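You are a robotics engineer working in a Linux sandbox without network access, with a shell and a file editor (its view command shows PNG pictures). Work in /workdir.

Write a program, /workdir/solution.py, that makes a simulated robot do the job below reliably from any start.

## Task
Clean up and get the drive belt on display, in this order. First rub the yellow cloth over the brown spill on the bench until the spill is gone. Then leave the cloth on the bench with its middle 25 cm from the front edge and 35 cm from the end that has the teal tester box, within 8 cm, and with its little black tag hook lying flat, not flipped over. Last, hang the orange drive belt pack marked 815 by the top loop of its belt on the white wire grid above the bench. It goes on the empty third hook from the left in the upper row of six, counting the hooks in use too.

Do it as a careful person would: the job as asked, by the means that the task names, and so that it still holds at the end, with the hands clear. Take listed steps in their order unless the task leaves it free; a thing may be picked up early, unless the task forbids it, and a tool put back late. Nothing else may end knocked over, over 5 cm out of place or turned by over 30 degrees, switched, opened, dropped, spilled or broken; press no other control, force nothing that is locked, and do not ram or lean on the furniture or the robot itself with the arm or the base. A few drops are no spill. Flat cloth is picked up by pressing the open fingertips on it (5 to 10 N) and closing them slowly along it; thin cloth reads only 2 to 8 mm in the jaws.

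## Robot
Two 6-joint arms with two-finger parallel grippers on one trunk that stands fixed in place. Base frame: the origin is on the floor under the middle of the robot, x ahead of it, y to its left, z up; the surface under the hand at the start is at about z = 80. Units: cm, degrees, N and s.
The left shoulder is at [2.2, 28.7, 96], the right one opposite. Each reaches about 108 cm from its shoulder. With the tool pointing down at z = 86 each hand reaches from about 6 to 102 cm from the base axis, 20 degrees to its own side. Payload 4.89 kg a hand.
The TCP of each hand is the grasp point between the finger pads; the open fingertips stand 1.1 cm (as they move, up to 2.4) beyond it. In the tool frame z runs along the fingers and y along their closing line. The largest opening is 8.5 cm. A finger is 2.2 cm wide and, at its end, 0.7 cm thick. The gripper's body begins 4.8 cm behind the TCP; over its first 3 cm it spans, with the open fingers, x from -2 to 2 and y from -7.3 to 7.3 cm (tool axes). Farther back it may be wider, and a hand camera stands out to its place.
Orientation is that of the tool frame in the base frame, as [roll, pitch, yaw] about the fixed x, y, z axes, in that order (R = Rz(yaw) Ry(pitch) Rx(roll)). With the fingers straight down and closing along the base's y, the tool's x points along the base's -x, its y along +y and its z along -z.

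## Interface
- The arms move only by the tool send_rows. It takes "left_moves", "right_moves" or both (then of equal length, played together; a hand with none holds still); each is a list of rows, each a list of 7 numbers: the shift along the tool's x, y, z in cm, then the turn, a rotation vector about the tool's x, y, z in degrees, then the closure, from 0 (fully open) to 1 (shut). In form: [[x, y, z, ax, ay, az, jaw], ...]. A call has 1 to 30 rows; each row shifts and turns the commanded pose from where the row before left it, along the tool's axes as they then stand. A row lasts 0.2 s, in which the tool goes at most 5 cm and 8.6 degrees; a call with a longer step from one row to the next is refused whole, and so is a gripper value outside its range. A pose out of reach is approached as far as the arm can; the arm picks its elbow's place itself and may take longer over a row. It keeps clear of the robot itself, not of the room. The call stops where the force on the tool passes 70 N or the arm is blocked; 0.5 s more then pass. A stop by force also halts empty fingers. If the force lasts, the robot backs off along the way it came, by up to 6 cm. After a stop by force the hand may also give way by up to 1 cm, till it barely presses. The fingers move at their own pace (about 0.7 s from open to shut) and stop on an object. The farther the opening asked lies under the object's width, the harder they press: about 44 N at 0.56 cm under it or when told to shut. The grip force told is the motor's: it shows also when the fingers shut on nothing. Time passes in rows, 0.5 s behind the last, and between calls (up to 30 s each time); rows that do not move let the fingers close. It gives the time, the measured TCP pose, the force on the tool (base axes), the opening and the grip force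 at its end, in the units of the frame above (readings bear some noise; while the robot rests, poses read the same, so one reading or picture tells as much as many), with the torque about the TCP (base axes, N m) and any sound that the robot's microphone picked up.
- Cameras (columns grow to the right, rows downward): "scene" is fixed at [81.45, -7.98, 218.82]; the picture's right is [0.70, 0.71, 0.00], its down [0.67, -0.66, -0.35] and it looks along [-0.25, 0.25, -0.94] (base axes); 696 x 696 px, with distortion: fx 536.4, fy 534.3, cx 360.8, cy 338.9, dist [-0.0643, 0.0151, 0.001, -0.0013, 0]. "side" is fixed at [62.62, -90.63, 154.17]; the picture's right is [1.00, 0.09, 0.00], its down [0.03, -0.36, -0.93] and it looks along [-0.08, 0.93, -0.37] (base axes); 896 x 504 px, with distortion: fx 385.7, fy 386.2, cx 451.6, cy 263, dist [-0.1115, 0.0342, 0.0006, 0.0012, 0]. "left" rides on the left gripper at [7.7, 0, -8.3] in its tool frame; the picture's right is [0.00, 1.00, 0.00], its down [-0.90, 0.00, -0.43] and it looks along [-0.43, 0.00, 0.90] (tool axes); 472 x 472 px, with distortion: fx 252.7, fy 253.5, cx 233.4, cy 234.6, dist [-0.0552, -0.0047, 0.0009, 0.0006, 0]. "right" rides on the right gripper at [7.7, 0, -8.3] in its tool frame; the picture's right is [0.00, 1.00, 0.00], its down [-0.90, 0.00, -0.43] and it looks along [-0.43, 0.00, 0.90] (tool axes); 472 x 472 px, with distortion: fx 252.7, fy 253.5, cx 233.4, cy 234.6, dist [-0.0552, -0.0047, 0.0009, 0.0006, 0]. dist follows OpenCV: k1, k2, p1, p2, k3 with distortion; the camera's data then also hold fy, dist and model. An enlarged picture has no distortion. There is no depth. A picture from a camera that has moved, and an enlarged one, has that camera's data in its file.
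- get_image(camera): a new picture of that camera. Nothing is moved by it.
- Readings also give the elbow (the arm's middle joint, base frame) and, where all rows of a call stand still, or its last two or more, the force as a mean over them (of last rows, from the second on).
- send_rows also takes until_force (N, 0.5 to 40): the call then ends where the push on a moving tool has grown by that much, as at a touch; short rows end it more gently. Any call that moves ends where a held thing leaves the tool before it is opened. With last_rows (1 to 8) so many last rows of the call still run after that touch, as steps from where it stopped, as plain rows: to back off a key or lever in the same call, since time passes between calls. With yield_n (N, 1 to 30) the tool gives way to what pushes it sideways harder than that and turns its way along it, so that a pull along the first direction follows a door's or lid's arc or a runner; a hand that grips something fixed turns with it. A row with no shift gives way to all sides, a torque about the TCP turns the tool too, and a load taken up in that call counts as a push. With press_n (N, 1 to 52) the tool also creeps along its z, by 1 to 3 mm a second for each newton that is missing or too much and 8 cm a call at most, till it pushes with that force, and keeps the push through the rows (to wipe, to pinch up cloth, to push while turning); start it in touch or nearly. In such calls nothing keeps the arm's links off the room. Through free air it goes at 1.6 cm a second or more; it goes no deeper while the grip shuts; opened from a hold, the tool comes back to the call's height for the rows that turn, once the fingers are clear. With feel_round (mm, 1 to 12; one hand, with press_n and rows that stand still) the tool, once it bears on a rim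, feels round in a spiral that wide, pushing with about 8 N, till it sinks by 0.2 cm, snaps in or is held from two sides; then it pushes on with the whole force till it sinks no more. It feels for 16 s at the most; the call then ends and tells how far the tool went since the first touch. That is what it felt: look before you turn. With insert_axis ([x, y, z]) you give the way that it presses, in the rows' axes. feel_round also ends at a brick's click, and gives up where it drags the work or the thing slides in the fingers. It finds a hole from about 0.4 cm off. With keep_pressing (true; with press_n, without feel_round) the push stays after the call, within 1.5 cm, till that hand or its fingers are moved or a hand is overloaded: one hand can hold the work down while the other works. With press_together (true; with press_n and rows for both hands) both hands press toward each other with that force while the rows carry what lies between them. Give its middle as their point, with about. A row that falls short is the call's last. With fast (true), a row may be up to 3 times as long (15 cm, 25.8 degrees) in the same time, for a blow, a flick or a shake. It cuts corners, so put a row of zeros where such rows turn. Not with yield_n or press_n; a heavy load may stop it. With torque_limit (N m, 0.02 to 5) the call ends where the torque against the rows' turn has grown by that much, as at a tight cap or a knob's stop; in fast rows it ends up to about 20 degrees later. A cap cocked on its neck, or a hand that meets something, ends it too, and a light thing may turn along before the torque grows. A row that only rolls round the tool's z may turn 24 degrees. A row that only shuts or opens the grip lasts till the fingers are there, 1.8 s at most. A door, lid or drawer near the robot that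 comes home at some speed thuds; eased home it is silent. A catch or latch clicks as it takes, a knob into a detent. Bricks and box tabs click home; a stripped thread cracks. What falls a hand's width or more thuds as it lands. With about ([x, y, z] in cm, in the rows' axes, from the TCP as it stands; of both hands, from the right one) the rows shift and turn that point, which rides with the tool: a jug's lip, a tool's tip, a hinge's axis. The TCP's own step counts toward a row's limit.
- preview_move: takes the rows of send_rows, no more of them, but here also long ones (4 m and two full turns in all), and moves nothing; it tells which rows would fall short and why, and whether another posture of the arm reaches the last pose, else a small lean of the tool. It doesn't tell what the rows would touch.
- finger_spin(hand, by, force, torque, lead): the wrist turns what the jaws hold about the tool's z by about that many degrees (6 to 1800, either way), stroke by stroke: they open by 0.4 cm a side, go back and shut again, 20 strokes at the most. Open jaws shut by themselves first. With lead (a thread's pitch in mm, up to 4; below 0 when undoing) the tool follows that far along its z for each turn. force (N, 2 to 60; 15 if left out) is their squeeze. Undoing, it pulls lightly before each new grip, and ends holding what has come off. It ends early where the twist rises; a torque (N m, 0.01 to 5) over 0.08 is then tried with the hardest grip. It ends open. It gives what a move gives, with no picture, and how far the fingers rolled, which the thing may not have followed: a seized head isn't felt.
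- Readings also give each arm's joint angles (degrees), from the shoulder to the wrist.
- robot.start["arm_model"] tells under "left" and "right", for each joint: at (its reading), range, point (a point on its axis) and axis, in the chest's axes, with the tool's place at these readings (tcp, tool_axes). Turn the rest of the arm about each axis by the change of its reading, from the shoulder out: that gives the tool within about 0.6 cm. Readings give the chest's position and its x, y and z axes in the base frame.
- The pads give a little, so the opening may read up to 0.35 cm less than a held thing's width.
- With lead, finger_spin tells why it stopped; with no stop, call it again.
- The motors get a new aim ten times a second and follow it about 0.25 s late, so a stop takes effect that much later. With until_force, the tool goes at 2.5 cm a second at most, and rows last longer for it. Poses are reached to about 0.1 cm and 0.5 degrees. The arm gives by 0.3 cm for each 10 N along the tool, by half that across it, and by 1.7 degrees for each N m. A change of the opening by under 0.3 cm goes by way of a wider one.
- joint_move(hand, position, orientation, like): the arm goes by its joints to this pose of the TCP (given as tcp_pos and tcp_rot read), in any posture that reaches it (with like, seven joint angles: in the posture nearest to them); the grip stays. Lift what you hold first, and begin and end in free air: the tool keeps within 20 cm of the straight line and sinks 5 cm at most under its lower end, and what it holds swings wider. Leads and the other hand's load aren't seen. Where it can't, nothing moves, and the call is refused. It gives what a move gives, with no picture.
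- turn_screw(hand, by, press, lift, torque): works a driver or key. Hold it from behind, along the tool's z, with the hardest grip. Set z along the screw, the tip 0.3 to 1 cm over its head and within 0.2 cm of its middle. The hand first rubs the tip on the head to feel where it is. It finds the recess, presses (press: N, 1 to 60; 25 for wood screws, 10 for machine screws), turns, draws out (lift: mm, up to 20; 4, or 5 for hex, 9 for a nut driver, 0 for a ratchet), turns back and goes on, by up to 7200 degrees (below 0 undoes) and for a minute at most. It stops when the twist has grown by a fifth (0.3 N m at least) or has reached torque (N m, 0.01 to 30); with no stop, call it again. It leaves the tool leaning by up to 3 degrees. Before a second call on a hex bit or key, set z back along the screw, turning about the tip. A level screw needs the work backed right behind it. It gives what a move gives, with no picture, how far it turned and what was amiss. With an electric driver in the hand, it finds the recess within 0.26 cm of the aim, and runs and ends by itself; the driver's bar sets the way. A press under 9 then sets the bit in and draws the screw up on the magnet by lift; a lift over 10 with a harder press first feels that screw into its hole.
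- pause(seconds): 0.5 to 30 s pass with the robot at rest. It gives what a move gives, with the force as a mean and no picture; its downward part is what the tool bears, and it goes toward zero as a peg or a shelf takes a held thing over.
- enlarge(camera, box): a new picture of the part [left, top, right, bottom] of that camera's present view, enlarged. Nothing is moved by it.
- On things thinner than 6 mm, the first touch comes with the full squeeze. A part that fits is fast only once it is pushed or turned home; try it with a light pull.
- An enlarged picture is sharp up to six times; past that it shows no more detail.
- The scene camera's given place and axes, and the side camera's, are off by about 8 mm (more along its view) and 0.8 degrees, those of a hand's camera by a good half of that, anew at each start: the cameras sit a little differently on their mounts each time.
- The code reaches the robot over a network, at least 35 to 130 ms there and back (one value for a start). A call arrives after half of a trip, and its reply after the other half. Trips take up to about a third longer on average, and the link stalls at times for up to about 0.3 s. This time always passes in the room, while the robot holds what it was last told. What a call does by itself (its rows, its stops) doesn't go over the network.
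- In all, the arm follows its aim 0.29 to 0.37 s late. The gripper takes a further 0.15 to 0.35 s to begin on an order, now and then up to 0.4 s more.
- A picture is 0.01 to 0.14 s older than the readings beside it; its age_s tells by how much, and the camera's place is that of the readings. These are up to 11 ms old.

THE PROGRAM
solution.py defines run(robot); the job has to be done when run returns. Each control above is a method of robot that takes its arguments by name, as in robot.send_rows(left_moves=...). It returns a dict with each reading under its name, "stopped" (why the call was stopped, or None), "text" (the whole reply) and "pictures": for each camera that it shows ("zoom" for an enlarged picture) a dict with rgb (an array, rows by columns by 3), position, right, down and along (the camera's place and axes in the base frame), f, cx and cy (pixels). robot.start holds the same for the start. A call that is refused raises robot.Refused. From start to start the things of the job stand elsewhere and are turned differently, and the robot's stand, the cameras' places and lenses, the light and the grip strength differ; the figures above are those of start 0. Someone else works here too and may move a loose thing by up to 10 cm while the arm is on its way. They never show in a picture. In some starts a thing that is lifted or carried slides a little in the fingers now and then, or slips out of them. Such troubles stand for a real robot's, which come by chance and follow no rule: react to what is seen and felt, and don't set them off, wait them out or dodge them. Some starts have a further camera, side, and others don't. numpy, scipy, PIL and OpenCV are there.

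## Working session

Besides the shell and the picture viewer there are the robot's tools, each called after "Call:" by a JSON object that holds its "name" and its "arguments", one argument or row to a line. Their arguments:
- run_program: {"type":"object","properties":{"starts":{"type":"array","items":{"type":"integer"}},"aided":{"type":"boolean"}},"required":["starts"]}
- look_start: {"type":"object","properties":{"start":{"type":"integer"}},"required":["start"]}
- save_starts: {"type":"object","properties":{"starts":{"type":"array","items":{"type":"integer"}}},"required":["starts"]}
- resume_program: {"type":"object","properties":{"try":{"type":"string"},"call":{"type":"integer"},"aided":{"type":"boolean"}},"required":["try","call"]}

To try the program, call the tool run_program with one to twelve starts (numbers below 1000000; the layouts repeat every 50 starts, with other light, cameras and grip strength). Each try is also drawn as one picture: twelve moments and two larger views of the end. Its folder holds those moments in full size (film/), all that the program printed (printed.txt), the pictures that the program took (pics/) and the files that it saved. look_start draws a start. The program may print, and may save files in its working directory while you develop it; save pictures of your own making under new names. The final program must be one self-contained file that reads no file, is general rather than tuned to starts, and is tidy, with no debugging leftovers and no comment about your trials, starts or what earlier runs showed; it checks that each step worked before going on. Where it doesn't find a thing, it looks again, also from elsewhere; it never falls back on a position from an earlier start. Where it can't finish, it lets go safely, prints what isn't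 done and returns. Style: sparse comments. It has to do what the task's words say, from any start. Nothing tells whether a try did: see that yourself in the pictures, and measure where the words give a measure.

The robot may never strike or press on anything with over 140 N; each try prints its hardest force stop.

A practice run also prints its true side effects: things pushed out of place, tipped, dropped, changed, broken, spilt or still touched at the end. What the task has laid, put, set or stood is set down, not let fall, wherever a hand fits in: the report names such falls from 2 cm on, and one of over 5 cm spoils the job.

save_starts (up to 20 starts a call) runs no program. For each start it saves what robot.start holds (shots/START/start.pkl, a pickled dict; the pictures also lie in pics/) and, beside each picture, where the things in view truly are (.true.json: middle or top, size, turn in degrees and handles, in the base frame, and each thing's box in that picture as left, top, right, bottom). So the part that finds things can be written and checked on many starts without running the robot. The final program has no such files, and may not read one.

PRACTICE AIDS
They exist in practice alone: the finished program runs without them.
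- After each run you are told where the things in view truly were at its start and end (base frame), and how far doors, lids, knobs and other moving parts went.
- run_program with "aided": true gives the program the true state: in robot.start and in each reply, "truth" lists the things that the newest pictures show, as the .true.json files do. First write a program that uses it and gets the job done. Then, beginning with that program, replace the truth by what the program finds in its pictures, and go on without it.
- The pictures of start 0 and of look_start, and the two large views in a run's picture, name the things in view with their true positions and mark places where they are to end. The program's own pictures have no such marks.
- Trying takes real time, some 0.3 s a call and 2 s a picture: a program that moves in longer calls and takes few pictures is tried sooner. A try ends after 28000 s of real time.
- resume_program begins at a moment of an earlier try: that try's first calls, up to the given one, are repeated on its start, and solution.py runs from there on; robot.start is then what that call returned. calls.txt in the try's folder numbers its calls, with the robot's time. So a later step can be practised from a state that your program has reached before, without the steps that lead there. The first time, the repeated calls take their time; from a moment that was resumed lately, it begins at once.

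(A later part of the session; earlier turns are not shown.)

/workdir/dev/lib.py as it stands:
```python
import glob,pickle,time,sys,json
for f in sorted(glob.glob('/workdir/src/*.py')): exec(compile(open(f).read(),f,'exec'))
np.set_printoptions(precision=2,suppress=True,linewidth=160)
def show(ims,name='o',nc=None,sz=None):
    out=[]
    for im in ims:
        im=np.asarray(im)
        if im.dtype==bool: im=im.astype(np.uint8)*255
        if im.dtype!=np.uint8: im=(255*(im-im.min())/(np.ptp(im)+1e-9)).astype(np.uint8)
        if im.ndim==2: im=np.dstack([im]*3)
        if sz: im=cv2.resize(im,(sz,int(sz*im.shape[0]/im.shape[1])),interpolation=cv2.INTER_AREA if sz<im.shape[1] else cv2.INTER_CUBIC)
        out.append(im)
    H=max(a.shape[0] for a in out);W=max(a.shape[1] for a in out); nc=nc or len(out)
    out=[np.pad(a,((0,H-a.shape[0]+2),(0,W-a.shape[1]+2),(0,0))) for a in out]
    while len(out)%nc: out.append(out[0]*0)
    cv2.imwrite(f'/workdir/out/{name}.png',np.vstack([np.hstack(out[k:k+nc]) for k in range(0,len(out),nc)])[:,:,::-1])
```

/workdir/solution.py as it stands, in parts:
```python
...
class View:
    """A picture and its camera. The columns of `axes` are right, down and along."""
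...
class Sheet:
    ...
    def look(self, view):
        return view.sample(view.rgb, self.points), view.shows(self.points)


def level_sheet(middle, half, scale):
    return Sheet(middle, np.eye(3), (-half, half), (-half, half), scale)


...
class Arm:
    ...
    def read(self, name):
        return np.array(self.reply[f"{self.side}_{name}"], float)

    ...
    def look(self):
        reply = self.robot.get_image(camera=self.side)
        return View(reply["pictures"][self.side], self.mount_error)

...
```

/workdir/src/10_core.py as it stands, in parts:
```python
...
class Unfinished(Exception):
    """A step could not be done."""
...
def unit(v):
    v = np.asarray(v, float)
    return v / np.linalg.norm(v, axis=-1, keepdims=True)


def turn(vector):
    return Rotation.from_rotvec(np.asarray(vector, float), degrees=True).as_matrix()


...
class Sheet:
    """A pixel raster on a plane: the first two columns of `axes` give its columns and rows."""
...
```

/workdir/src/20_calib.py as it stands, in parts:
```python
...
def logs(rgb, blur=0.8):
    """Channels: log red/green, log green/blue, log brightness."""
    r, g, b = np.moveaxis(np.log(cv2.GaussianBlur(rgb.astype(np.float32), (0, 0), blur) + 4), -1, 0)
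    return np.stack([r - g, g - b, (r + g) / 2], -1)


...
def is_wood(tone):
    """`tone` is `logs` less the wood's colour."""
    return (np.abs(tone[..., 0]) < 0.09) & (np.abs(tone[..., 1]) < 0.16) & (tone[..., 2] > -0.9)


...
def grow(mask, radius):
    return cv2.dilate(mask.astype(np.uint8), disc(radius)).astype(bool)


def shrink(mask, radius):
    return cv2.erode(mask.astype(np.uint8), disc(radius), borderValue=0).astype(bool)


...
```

View /workdir/out/o.png

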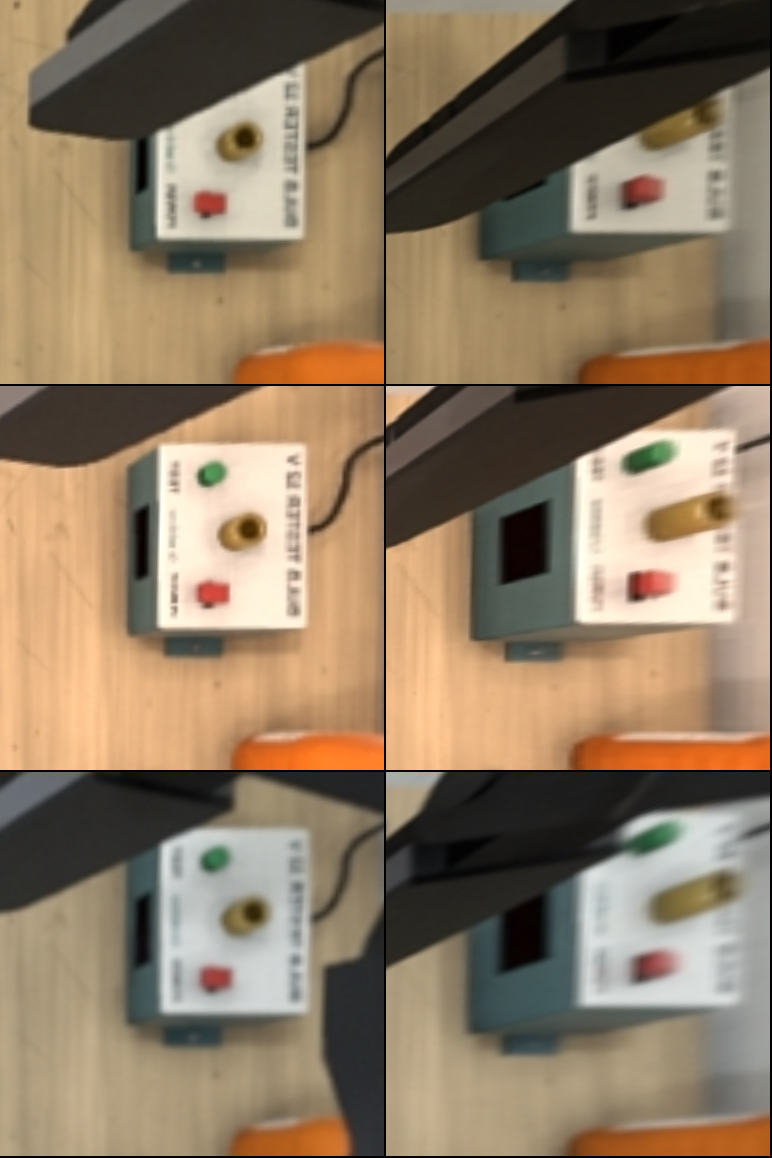

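View /workdir/runs/008_start0/film.png

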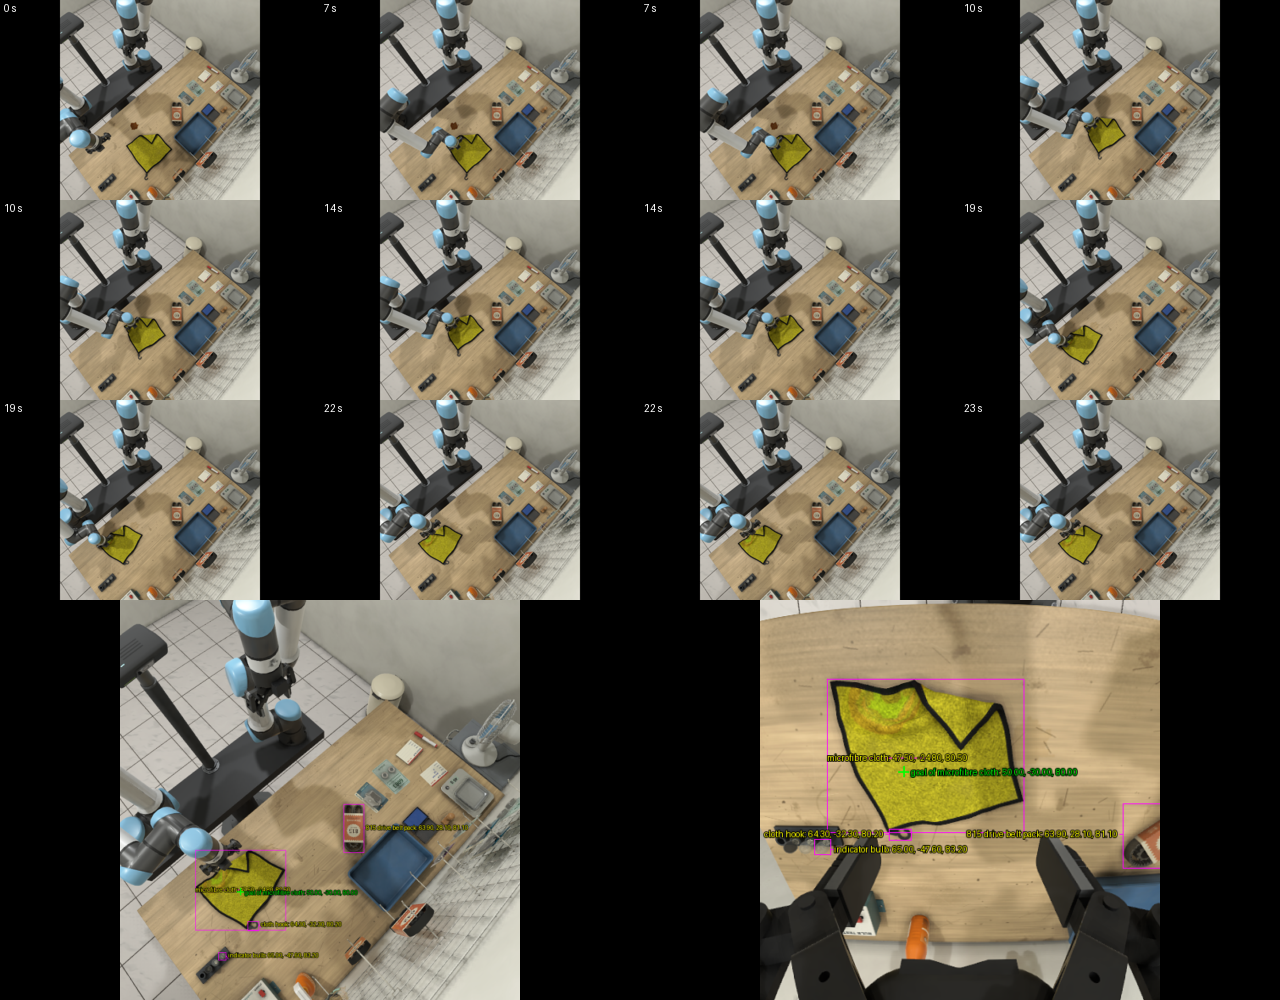

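```bash
cd /workdir; cat > dev/t_tag.py <<'E'
exec(open('/workdir/dev/lib.py').read())
ims=[]
for s in (0,8,27):
    D=pickle.load(open(f'runs/010_start{s}/data.pkl','rb'))
    off=np.array(D['truth']['bench top']['top'])-[65,15,80]
    for key,i in (('over',0),('cal',0),('cal',1),('cal',3)):
        v=View(D[key+'right'][i],D['eright'])
        ims.append(level_sheet(np.array([83,-27,80.3])+off,5,30).look(v)[0])
show(ims,'o',4)
E
python dev/t_tag.py; ls runs/00[5-9]*/pics | grep -c zoom; ls runs/00[5-9]*/pics/*zoom.png; cat runs/008_start0/solution.py | tail -45
```

```text
24
runs/005_start0/pics/005_zoom.png
runs/005_start0/pics/008_zoom.png
runs/005_start0/pics/016_zoom.png
runs/005_start0/pics/017_zoom.png
runs/006_start0/pics/005_zoom.png
runs/006_start0/pics/008_zoom.png
runs/006_start0/pics/011_zoom.png
runs/006_start0/pics/016_zoom.png
runs/006_start0/pics/019_zoom.png
runs/006_start0/pics/023_zoom.png
runs/006_start0/pics/026_zoom.png
runs/006_start0/pics/030_zoom.png
    return eye-R@CAM_P,R
def project(pic,P):
    P=np.asarray(P,float); d=P-pic['position']
    z=d@pic['along']; z=np.where(z>1e-3,z,np.nan); x=d@pic['right']/z; y=d@pic['down']/z
    if 'dist' in pic:
        k1,k2,p1,p2,k3=pic['dist']; r2=x*x+y*y; r2=np.where(r2<2.4,r2,np.nan); g=1+r2*(k1+r2*(k2+r2*k3))
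        x,y=x*g+2*p1*x*y+p2*(r2+2*x*x),y*g+p1*(r2+2*y*y)+2*p2*x*y
    return np.stack([pic['f']*x+pic['cx'],pic.get('fy',pic['f'])*y+pic['cy']],-1)
def ortho(pic,x0,x1,y0,y1,z,s):
    X,Y=np.meshgrid(np.arange(x1,x0,-1/s),np.arange(y1,y0,-1/s),indexing='ij')
    uv=np.nan_to_num(project(pic,np.stack([X,Y,X*0+z],-1)),nan=-9).astype(np.float32)
    return cv2.remap(pic['rgb'],uv[...,0],uv[...,1],cv2.INTER_LINEAR)
def gridded(im,x1,y1,s,step=10):
    im=np.ascontiguousarray(im[:,:,::-1])
    for x in range(-100,200,step):
        r=int((x1-x)*s); cv2.line(im,(0,r),(im.shape[1],r),(255,255,0),1); cv2.putText(im,str(x),(0,r-2),0,.4,(0,0,255))
    for y in range(-100,200,step):
        c=int((y1-y)*s); cv2.line(im,(c,0),(c,im.shape[0]),(255,255,0),1); cv2.putText(im,str(y),(c+2,10),0,.4,(0,0,255))
    return im
def brief(r,h,t=''):
    print(t,r['time'],r[h+'_tcp_pos'],r[h+'_tcp_rot'],'F',r[h+'_ft_force'],'M',r[h+'_moment'],'gap',r[h+'_finger_gap'],r[h+'_finger_force'],(r['stopped'] or '')[:90],[l[:200] for l in r['text'].split('\n') if not l.startswith(('left_','right_','chest','time','stopped')) and 'allow a turn' not in l] or '')
def run(robot):
    b=Bot(robot); t0=time.time(); h='right'
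    k=[0]
    def snap():
        r=robot.get_image(camera='scene'); b.save(f's{k[0]:02d}',r); b.save(f'r{k[0]:02d}',robot.get_image(camera='right'));k[0]+=1
        print([(t['centre'],t.get('yaw'),t.get('tilt')) for t in r['truth'] if 'cloth' in t['name']],time.time()-t0)
    g=np.array([59,-16,0.])
    b.move(h,g+[0,0,84],DOWN)
    brief(b.move(h,g+[0,0,80],DOWN,step=0.5,until_force=5),h,'touch')
    brief(b.send(h,[[0,0,0,0,0,0,0]]*4,press_n=8),h,'press')
    p,_=b.pose(h); z=p[2]
    brief(b.move(h,[44.3,-7,z],DOWN,step=1.5,press_n=8),h,'drag')
    snap()
    rows=[]
    for sx,n in ((1,2),(-1,4),(1,4),(-1,4),(1,2)):
        rows+=[[2*sx,0,0,0,0,0,0]]*n
    brief(b.send(h,rows,press_n=12),h,'rub')
    snap()
    p,_=b.pose(h)
    brief(b.move(h,[40,-33,p[2]],DOWN,step=1.5,press_n=8),h,'drag')
    snap()
    b.move(h,[40,-33,90],DOWN)
    b.move(h,[45,-20,110],DOWN)
    snap()
```

View /workdir/out/o.png

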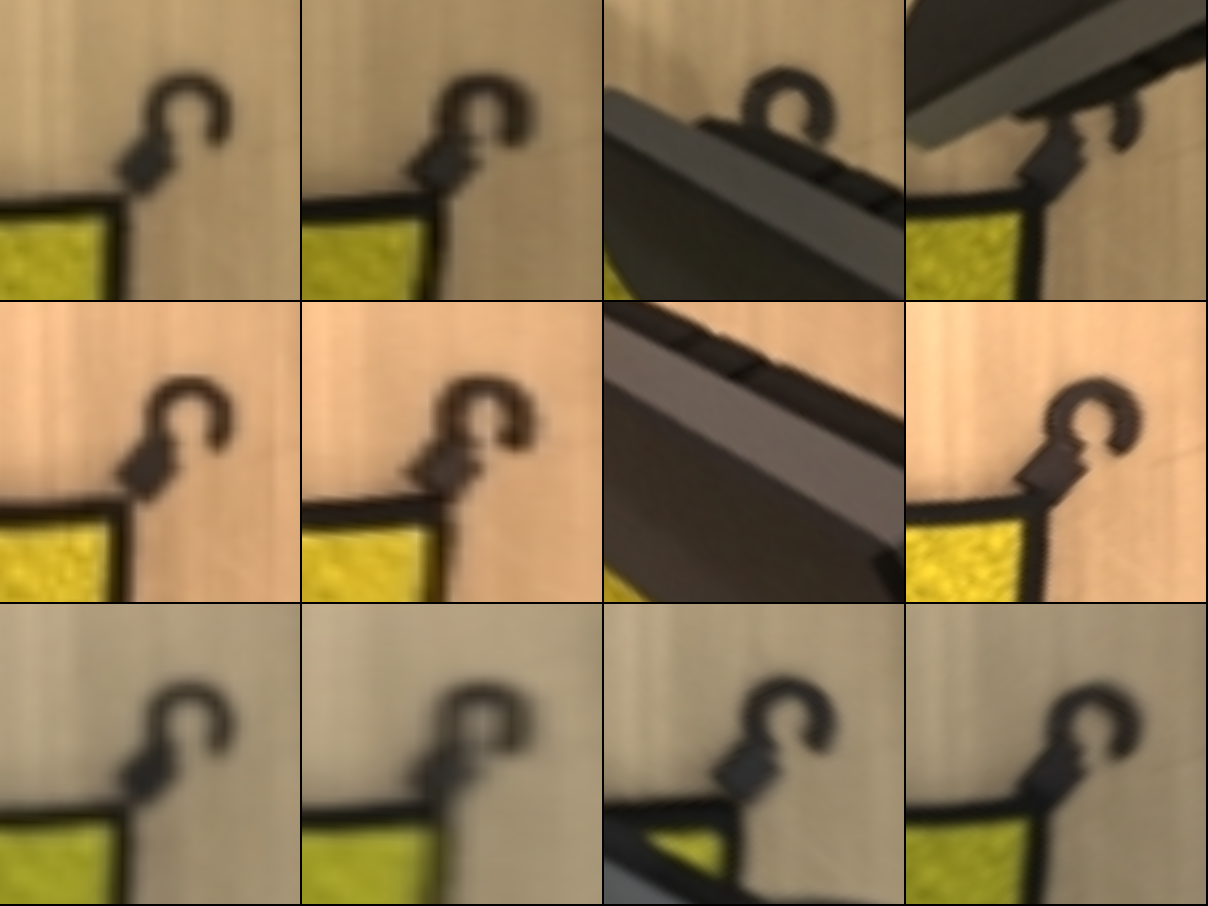

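```bash
cd /workdir; cat > src/30_bench.py <<'E'


# ---------------------------------------------------------------- seeing the bench

class Top:
    """What a view shows on a level sheet, in colours relative to the wood."""

    def __init__(self, view, sheet, wood):
        self.sheet = sheet
        rgb, self.shown = sheet.look(view)
        tone = logs(rgb) - wood
        tone[..., 0] = np.where(rgb[..., 0] > 248, np.maximum(tone[..., 0], 0), tone[..., 0])
        self.wood = is_wood(tone) & self.shown
        if self.wood.any():
            tone[..., 2] -= np.median(tone[..., 2][self.wood])
        self.red, self.yellow, self.light = np.moveaxis(tone, -1, 0)


def blobs(mask, least):
    """The connected parts of at least so many pixels, the largest first."""
    labels, _ = ndimage.label(mask)
    sizes = np.bincount(labels.ravel())
    return [labels == k for k in np.argsort(-sizes) if k and sizes[k] >= least]


class Bench:
    """The bench's edges. The columns of `axes` point to its back, to its left and up."""

    def __init__(self, tops):
        sheet = tops[0].sheet
        seen = np.any([top.shown for top in tops], 0)
        wood = shrink(grow(np.any([top.wood for top in tops], 0), 1), 1)
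        parts = blobs(grow(shrink(wood, 3), 3), 3000 * sheet.scale ** 2)
        if not parts:
            raise Unfinished("the bench was not found")
        area = ndimage.binary_fill_holes(parts[0])

        def border(rows, columns):
            beyond = np.roll(area, (-rows, -columns), (0, 1))
            points = sheet.points[area & ~beyond & np.roll(seen, (-4 * rows, -4 * columns), (0, 1))]
            if len(points) < 10 * sheet.scale:
                raise Unfinished("an edge of the bench was not found")
            return points

        dx, dy, x, y = cv2.fitLine(border(0, -1)[:, :2].astype(np.float32), cv2.DIST_WELSCH,
                                   0, 0.01, 0.001).ravel()
        self.left = np.array([dx, dy, 0], float) * np.sign(dy)
        self.back = np.cross(self.left, Z)
        self.axes = np.column_stack([self.back, self.left, Z])
        self.height = sheet.origin[2]
        self.origin = np.dot([x, y, 0], self.back) * self.back + self.height * Z
        self.depth = np.percentile(self.local(border(0, 1))[:, 0], 80)
        self.ends = {}
        for sign in (1, -1):
            points = self.local(border(sign, 0))
            self.ends[sign] = np.median(points[points[:, 0] < np.percentile(points[:, 0], 40), 1])

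    def local(self, points):
        return (points - self.origin) @ self.axes

    def place(self, inward, leftward, upward=0.0):
        return self.origin + self.axes @ [inward, leftward, upward]

    def carries(self, points, margin=0.0):
        inward, leftward, _ = np.moveaxis(self.local(points), -1, 0)
        return ((inward > margin) & (inward < self.depth - margin)
                & (leftward < self.ends[1] - margin) & (leftward > self.ends[-1] + margin))

    def tester_end(self, tops):
        """1 if the dark teal box stands at the left end, -1 at the right, None if it isn't seen."""
        sheet = tops[0].sheet
        teal = np.any([top.shown & (top.red < -0.3) & (np.abs(top.yellow + 0.24) < 0.14)
                       & (top.light < -0.4) for top in tops], 0)
        teal = shrink(teal, 1) & self.carries(sheet.points, -8)
        leftward = self.local(sheet.points[teal])[:, 1]
        areas = {sign: np.sum(sign * (end - leftward) < 32) / sheet.scale ** 2
                 for sign, end in self.ends.items()}
        sign = max(areas, key=areas.get)
        return sign if areas[sign] > 4 + 2 * areas[-sign] else None


class Patch:
    """An area on a sheet."""

    def __init__(self, sheet, mask):
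        self.sheet, self.mask = sheet, mask
        self.points = sheet.points[mask]
        self.middle = self.points.mean(0)
        self.area = len(self.points) / sheet.scale ** 2
        self.radius = np.linalg.norm(self.points - self.middle, axis=1).max()


def is_yellow(top):
    return top.shown & (top.yellow > 0.5) & (top.red < 0.28) & (top.light > -1.3)


def find_spill(top, bench):
    """The largest dark brown patch with bare wood round it."""
    scale = top.sheet.scale
    brown = top.shown & (top.red > 0.15) & (top.light < -0.42) & bench.carries(top.sheet.points, 2)
    for blob in blobs(shrink(grow(brown, 2), 2), 8 * scale ** 2):
        ring = grow(blob, 2 * scale) & ~grow(blob, 0.8 * scale)
        if top.wood[ring].mean() > 0.75:
            return Patch(top.sheet, blob)
    return None


class Cloth(Patch):
    def __init__(self, top, pile, whole):
        super().__init__(top.sheet, whole)
        self.top = top
        self.depth = ndimage.distance_transform_edt(pile) / top.sheet.scale
        near = grow(whole, 1.5 * top.sheet.scale)
        self.in_full_view = top.shown[near].all() and not (near[[0, -1]].any() or near[:, [0, -1]].any())

    def press_point(self, way):
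        """A spot well inside the hem that leads when the cloth is drawn this way."""
        points = self.sheet.points[self.depth >= min(5.5, self.depth.max() - 1)]
        offsets, way = points - self.middle, unit(way)
        return points[np.argmax(offsets @ way - 0.3 * np.abs(np.cross(offsets, way)[:, 2]))]


def find_cloth(top):
    scale = top.sheet.scale
    yellow = shrink(grow(is_yellow(top), 1), 1)
    parts = blobs(grow(yellow, 1.5 * scale), 150 * scale ** 2)
    if not parts:
        return None
    whole = shrink(ndimage.binary_fill_holes(parts[0]), 0.8 * scale)
    hem = top.light < -1.2
    return Cloth(top, shrink(whole, 0.7 * scale) & ~hem, whole)


def tag_shape(angle, hand, scale):
    """The tag, an open ring on a square tab, and the area it is judged in; `hand` 1 is face up."""
    sheet = Sheet(np.zeros(3), turn(-angle * Z), (-3.6, 3.6), (-3.6, 3.6), scale)
    u, v = sheet.points[..., 0], hand * sheet.points[..., 1]
    bearing, reach = np.degrees(np.arctan2(v, u)), np.hypot(u, v)
    ring = (np.abs(reach - 1.2) < 0.27) & ((bearing > -5) | (bearing < -72))
    tab = (np.abs(u - 2.2) < 0.85) & (np.abs(v) < 0.72)
    shape = cv2.GaussianBlur((ring | tab).astype(np.float32), (0, 0), 0.12 * scale)
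    return shape, ((reach < 2.0) | ((np.abs(u - 2.1) < 0.7) & (np.abs(v) < 1.1))).astype(np.float32)


def match_tag(top, allowed):
    """Best (score, middle of the ring) of the tag lying face up (1) and flipped over (-1)."""
    scale = top.sheet.scale
    dark = np.clip(-top.light - 0.2, 0, 0.9).astype(np.float32)
    best = {}
    for hand in (1, -1):
        found = []
        for angle in range(0, 360, 10):
            shape, judged = tag_shape(angle, hand, scale)
            half = len(shape) // 2
            shape = (shape - shape[judged > 0].mean()) * judged
            total, squares, product = (cv2.filter2D(a, -1, b, anchor=(half, half)) for a, b in
                                       ((dark, judged), (dark * dark, judged), (dark, shape)))
            spread = np.maximum(squares - total ** 2 / judged.sum(), 0.02 * judged.sum())
            score = np.where(allowed, product / np.sqrt(spread * np.sum(shape ** 2)), -1)
            index = np.unravel_index(np.argmax(score), score.shape)
            found.append((score[index], top.sheet.points[index]))
        best[hand] = max(found, key=lambda item: item[0])
    return best
E
cat > dev/t_bench.py <<'E'
exec(open('/workdir/dev/lib.py').read())
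ims=[]
for s in (0,8,27):
    D=pickle.load(open(f'runs/010_start{s}/data.pkl','rb'))
    off=np.array(D['truth']['bench top']['top'])-[65,15,80]
    sheet=Sheet(np.array([0,0,80.]),np.eye(3),(0,130),(-120,140),2)
    tops=[Top(View(D['over'+h][0],D['e'+h]),sheet,D['wood'+h]) for h in ('left','right')]
    b=Bench(tops); print(s,off,b.origin,b.back,b.depth,b.ends,b.tester_end(tops))
    v=View(D['overright'][0],D['eright'])
    top=Top(v,Sheet(np.array([0,0,80.]),np.eye(3),(15,115),(-75,45),4),D['woodright'])
    sp=find_spill(top,b); print(' spill',sp.middle-off,sp.area,sp.radius)
    c=find_cloth(top); print(' cloth',c.middle-off,c.area,c.in_full_view,c.press_point(sp.middle-c.middle)-off)
    t0=time.time()
    for key,i in (('over',0),('cal',0),('cal',3)):
        v=View(D[key+'right'][i],D['eright'])
        top2=Top(v,level_sheet(c.middle+[0,0,.3],27,5),D['woodright']); c2=find_cloth(top2)
        print('  tag',match_tag(top2,grow(c2.mask,25)&shrink(top2.shown,10)),time.time()-t0)
    ims+=[tops[0].wood|tops[1].wood,c.depth,c.mask|sp.mask]
show(ims,'o',9,200)
pic=pickle.load(open('runs/008_start0/r03.pkl','rb'))['pictures']['right']
D=pickle.load(open(f'runs/010_start0/data.pkl','rb'))
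top=Top(View(pic,D['eright']),level_sheet(np.array([48,-22,80.3]),27,5),D['woodright'])
c=find_cloth(top); print(c.middle,c.area,c.in_full_view, match_tag(top,grow(c.mask,25)&shrink(top.shown,10)))
show([top.sheet.look(View(pic,D['eright']))[0],c.depth,c.mask,top.red,top.yellow,tag_shape(128,1,20)[0]],'o2',3,400)
E
python dev/t_bench.py
```

```text
0 [0. 0. 0.] [25.5  0.  80. ] [ 1.  0. -0.] 51.50471925765612 {1: np.float64(41.49998826889218), -1: np.float64(-65.00000647401386)} None
 spill [44.9  -7.48 80.  ] 32.375 3.7221860113060368
 cloth [ 67.59 -15.28  80.  ] 541.6875 False [ 60.25 -13.    80.  ]
  tag {1: (np.float32(0.9047536), array([ 84.19, -28.08,  80.3 ])), -1: (np.float32(0.7197817), array([ 84.19, -28.08,  80.3 ]))} 1.60137939453125
  tag {1: (np.float32(0.8660903), array([ 83.99, -28.08,  80.3 ])), -1: (np.float32(0.6598694), array([ 83.99, -28.08,  80.3 ]))} 3.200082778930664
  tag {1: (np.float32(0.58948094), array([ 54.99, -22.48,  80.3 ])), -1: (np.float32(0.5487829), array([ 54.79, -22.48,  80.3 ]))} 4.811451196670532
8 [5. 5. 0.] [30.11  0.19 80.  ] [ 1.    0.01 -0.  ] 51.0427269304525 {1: np.float64(46.88918035430834), -1: np.float64(-60.238675768487155)} None
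 spill [44.94 -7.34 80.  ] 32.6875 3.7966420407058314
 cloth [ 66.61 -17.67  80.  ] 364.25 False [ 58.75 -17.75  80.  ]
  tag {1: (np.float32(0.8864889), array([ 89.21, -23.07,  80.3 ])), -1: (np.float32(0.71625084), array([ 89.21, -23.07,  80.3 ]))} 1.6371817588806152
  tag {1: (np.float32(0.8490336), array([ 89.01, -23.07,  80.3 ])), -1: (np.float32(0.65378416), array([ 89.01, -23.07,  80.3 ]))} 3.167801856994629
  tag {1: (np.float32(0.57948935), array([ 59.81, -17.27,  80.3 ])), -1: (np.float32(0.5371494), array([ 61.01, -19.47,  80.3 ]))} 4.719167709350586
27 [10.  0.  0.] [34.97  0.32 80.  ] [ 1.    0.01 -0.  ] 46.736336968156735 {1: np.float64(55.252567775780335), -1: np.float64(-65.34553178073838)} None
 spill [44.99 -7.35 80.  ] 31.625 3.5668651924131267
 cloth [ 69.27 -17.27  80.  ] 457.5625 False [ 60.5 -16.   80. ]
  tag {1: (np.float32(0.8772999), array([ 94.27, -27.87,  80.3 ])), -1: (np.float32(0.69142425), array([ 94.27, -27.87,  80.3 ]))} 1.6243646144866943
  tag {1: (np.float32(0.8027192), array([ 94.07, -27.87,  80.3 ])), -1: (np.float32(0.6860872), array([ 93.87, -27.87,  80.3 ]))} 3.4518749713897705
  tag {1: (np.float32(0.60468817), array([ 65.07, -22.27,  80.3 ])), -1: (np.float32(0.55538154), array([ 66.07, -24.47,  80.3 ]))} 5.14856743812561
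[ 48.46 -25.35  80.3 ] 704.84 False {1: (np.float32(0.57953906), array([ 36.4, -39.2,  80.3])), -1: (np.float32(0.6101322), array([ 44.2, -19.6,  80.3]))}
```

View /workdir/out/o.png

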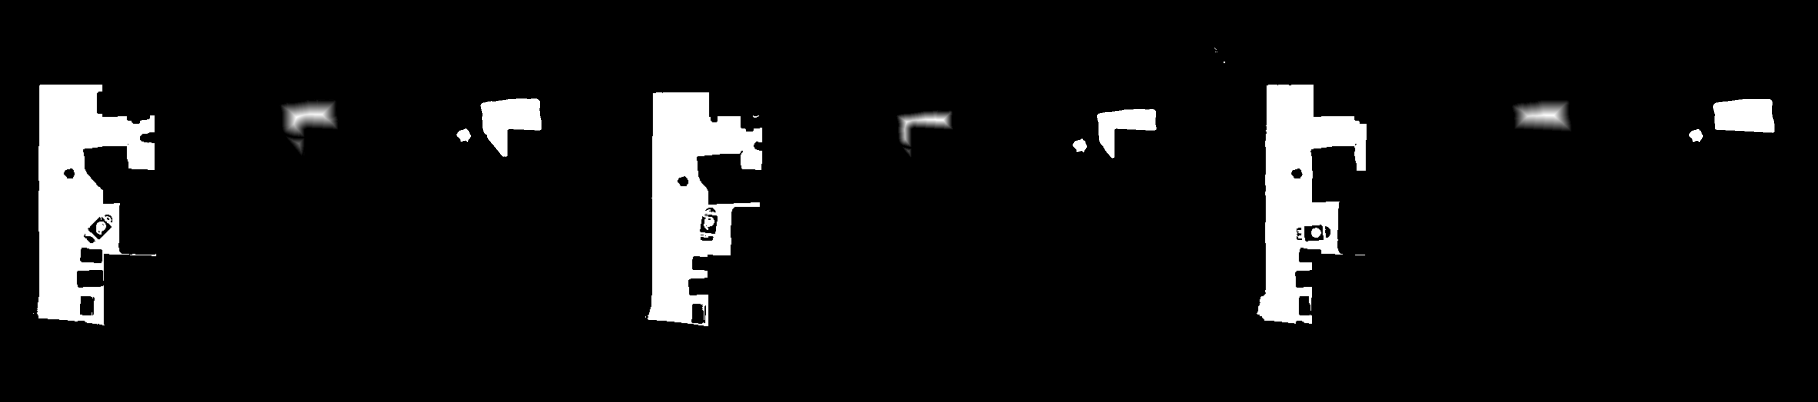

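View /workdir/out/o2.png

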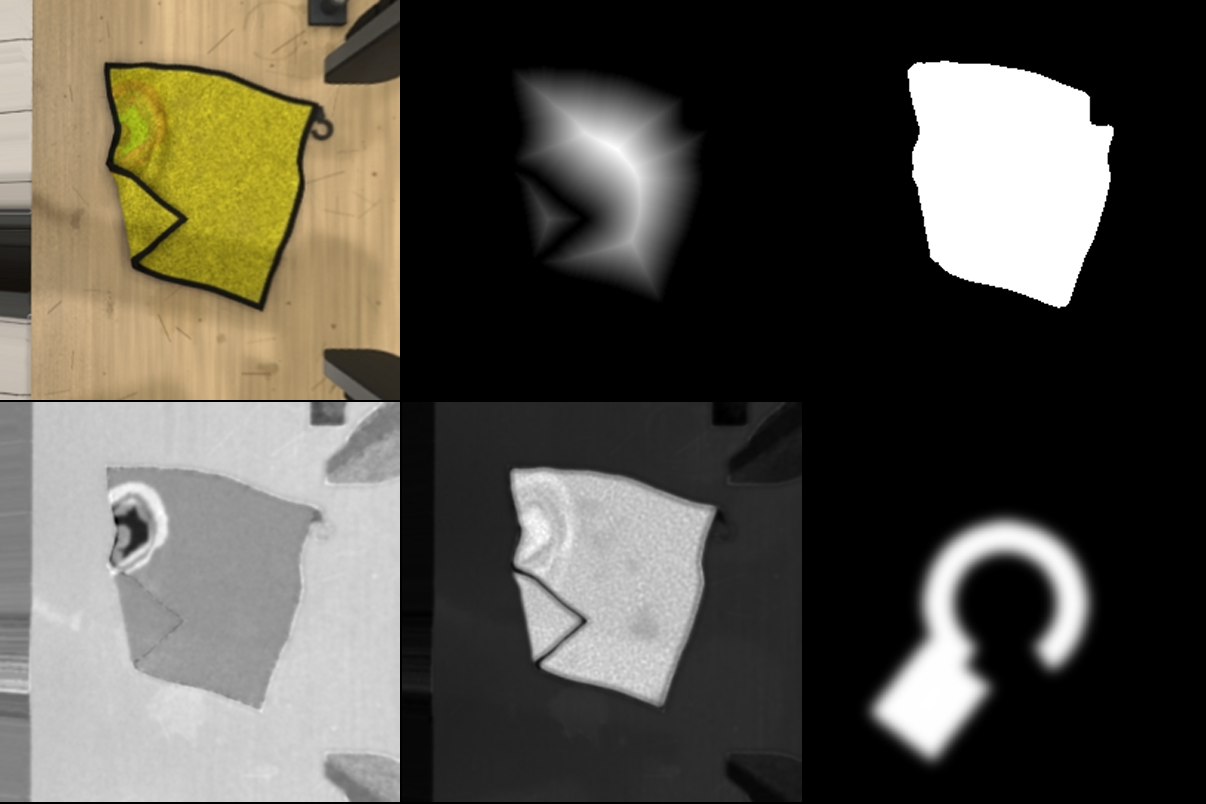

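```bash
cd /workdir; cat > dev/t_res.py <<'E'
exec(open('/workdir/dev/lib.py').read())
D=pickle.load(open(f'runs/010_start0/data.pkl','rb'))
ims=[]
for f in ('runs/008_start0/r03.pkl','runs/007_start0/r04.pkl',None):
    pic=pickle.load(open(f,'rb'))['pictures']['right'] if f else D['calright'][2]
    sh=level_sheet(np.array([45,-7,80.]),10,20)
    top=Top(View(pic,D['eright']),sh,D['woodright'])
    rgb=sh.look(View(pic,D['eright']))[0]
    y=cv2.GaussianBlur(top.yellow,(0,0),3); r=cv2.GaussianBlur(top.red,(0,0),3)
    ims+=[rgb,np.clip(y,-.05,.15),np.clip(r,-.05,.05),np.clip(top.light,-.3,.3)]
    print(np.median(y[170:230,170:230]),np.median(y[330:,:]),np.median(r[170:230,170:230]),np.median(r[330:,:]))
show(ims,'o',4,400)
E
python dev/t_res.py; cat runs/007_start0/printed.txt | cut -c1-200; tail -32 runs/007_start0/solution.py
```

```text
0.046335503 -0.012561997 0.01654233 -0.0002714448
0.039111402 -0.008578593 0.013959778 -0.00029999972
0.33222592 -0.009797744 0.39149725 -0.0035766312
STOPPED stopped in row 10 (right hand): the force on the tool changed by as much as was asked; the commanded pose now lies on the row's line, as far along as the tool got
touch 5.3 [61.97, -15.88, 81.45] [180.0, 0.0, -180.0] F [-0.5, -0.2, 3.2] M [0.01, -0.02, 0.01] gap 8.54 0.3 stopped in row 10 (right hand): the force on the tool changed by as much as was asked; the 
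press 6.8 [61.98, -15.89, 81.41] [180.0, 0.1, -180.0] F [-2.2, 0.5, 6.7] M [0.01, 0.01, -0.03] gap 8.56 1.2 None []
pinch 13.8 [61.98, -15.91, 82.73] [-179.9, 0.1, 179.8] F [-0.5, -0.3, 7.6] M [0.01, 0.01, -0.01] gap 0.45 43.9 None []
[{'name': 'microfibre cloth', 'centre': [68.4, -12.0, 80.8], 'corners': [[80.8, -26.0, 80.4], [80.5, 2.6, 80.4], [63.1, -0.3, 81.4], [54.1, -21.1, 81.0]], 'top_z': 83.6}, {'name': 'cloth hook', 'centr
lift 15.1 [61.89, -15.95, 83.39] [-179.9, 0.0, -179.7] F [-1.0, -0.7, 0.5] M [0.01, -0.03, 0.02] gap 0.45 43.4 None []
drag 17.8 [44.33, -6.92, 83.76] [179.6, -0.1, 179.8] F [0.5, -0.3, 0.3] M [-0.01, 0.0, 0.02] gap 0.45 43.9 None []
[{'name': 'microfibre cloth', 'centre': [52.6, -6.9, 81.2], 'corners': [[61.4, -19.4, 80.4], [69.6, -2.3, 80.4], [52.3, 4.8, 81.5], [37.2, -13.0, 80.8]], 'top_z': 84.6}, {'name': 'cloth hook', 'centre
press 20.1 [44.43, -6.91, 82.82] [179.5, 0.2, 179.8] F [0.4, -0.4, 9.9] M [0.0, -0.04, -0.01] gap 0.45 43.9 None []
rub 24.0 [44.57, -6.88, 82.73] [179.5, 0.4, 179.8] F [2.3, 0.5, 9.9] M [0.0, -0.1, 0.02] gap 0.45 43.9 None []
[{'name': 'microfibre cloth', 'centre': [50.9, -6.5, 81.2], 'corners': [[58.7, -18.9, 80.4], [66.5, -1.8, 80.4], [50.0, 6.1, 81.4], [38.1, -13.7, 81.1]], 'top_z': 85.0}, {'name': 'cloth hook', 'centre
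drag 28.6 [42.0, -31.03, 83.69] [179.9, -0.2, 179.8] F [0.3, 0.4, 0.4] M [0.01, 0.03, 0.01] gap 0.45 44.1 None []
[{'name': 'microfibre cloth', 'centre': [46.4, -23.7, 81.2], 'corners': [[35.5, -36.4, 80.9], [61.5, -24.4, 80.4], [53.0, -7.4, 80.4], [37.4, -15.8, 80.9]], 'top_z': 84.6}, {'name': 'cloth hook', 'cen
[{'name': 'microfibre cloth', 'centre': [46.4, -23.5, 81.1], 'corners': [[35.5, -36.4, 81.0], [61.5, -24.4, 80.4], [53.0, -7.4, 80.4], [37.4, -15.8, 80.9]], 'top_z': 84.6}, {'name': 'cloth hook', 'cen
def brief(r,h,t=''):
    print(t,r['time'],r[h+'_tcp_pos'],r[h+'_tcp_rot'],'F',r[h+'_ft_force'],'M',r[h+'_moment'],'gap',r[h+'_finger_gap'],r[h+'_finger_force'],r['stopped'],[l for l in r['text'].split('\n') if not l.startswith(('left_','right_','chest','time')) and 'allow a turn' not in l])
def run(robot):
    b=Bot(robot); t0=time.time(); h='right'
    k=[0]
    def snap():
        r=robot.get_image(camera='scene'); b.save(f's{k[0]:02d}',r); b.save(f'r{k[0]:02d}',robot.get_image(camera='right'));k[0]+=1
        print([t for t in r['truth'] if 'cloth' in t['name']],time.time()-t0)
    g=np.array([62,-16,0.])
    b.move(h,g+[0,0,85],DOWN)
    brief(b.move(h,g+[0,0,80],DOWN,step=0.5,until_force=5),h,'touch')
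    brief(b.send(h,[[0,0,0,0,0,0,0]]*4,press_n=7),h,'press')
    brief(b.send(h,[[0,0,0,0,0,0,j] for j in np.linspace(0.08,1,13)]+[[0,0,0,0,0,0,1]]*3,press_n=7),h,'pinch'); b.jaw[h]=1
    snap()
    p,_=b.pose(h); z=p[2]
    brief(b.move(h,[p[0],p[1],z+1],DOWN),h,'lift')
    brief(b.move(h,[44.3,-7,z+1],DOWN,step=2),h,'drag')
    snap()
    brief(b.send(h,[[0,0,0,0,0,0,1]]*6,press_n=12),h,'press')
    for i in range(1):
        rows=[]
        for sx,n in ((1,2),(-1,4),(1,4),(-1,4),(1,2)):
            rows+=[[2*sx,0,0,0,0,0,1]]*n
        brief(b.send(h,rows,press_n=12),h,'rub')
    snap()
    p,_=b.pose(h)
    b.move(h,p+[0,0,1],DOWN)
    brief(b.move(h,[42,-31,z+1],DOWN,step=2),h,'drag')
    snap()
    b.move(h,[42,-31,z+1],DOWN,jaw=0); b.send(h,[[0,0,0,0,0,0,0]]*4)
    b.move(h,[45,-20,110],DOWN)
    snap()
```

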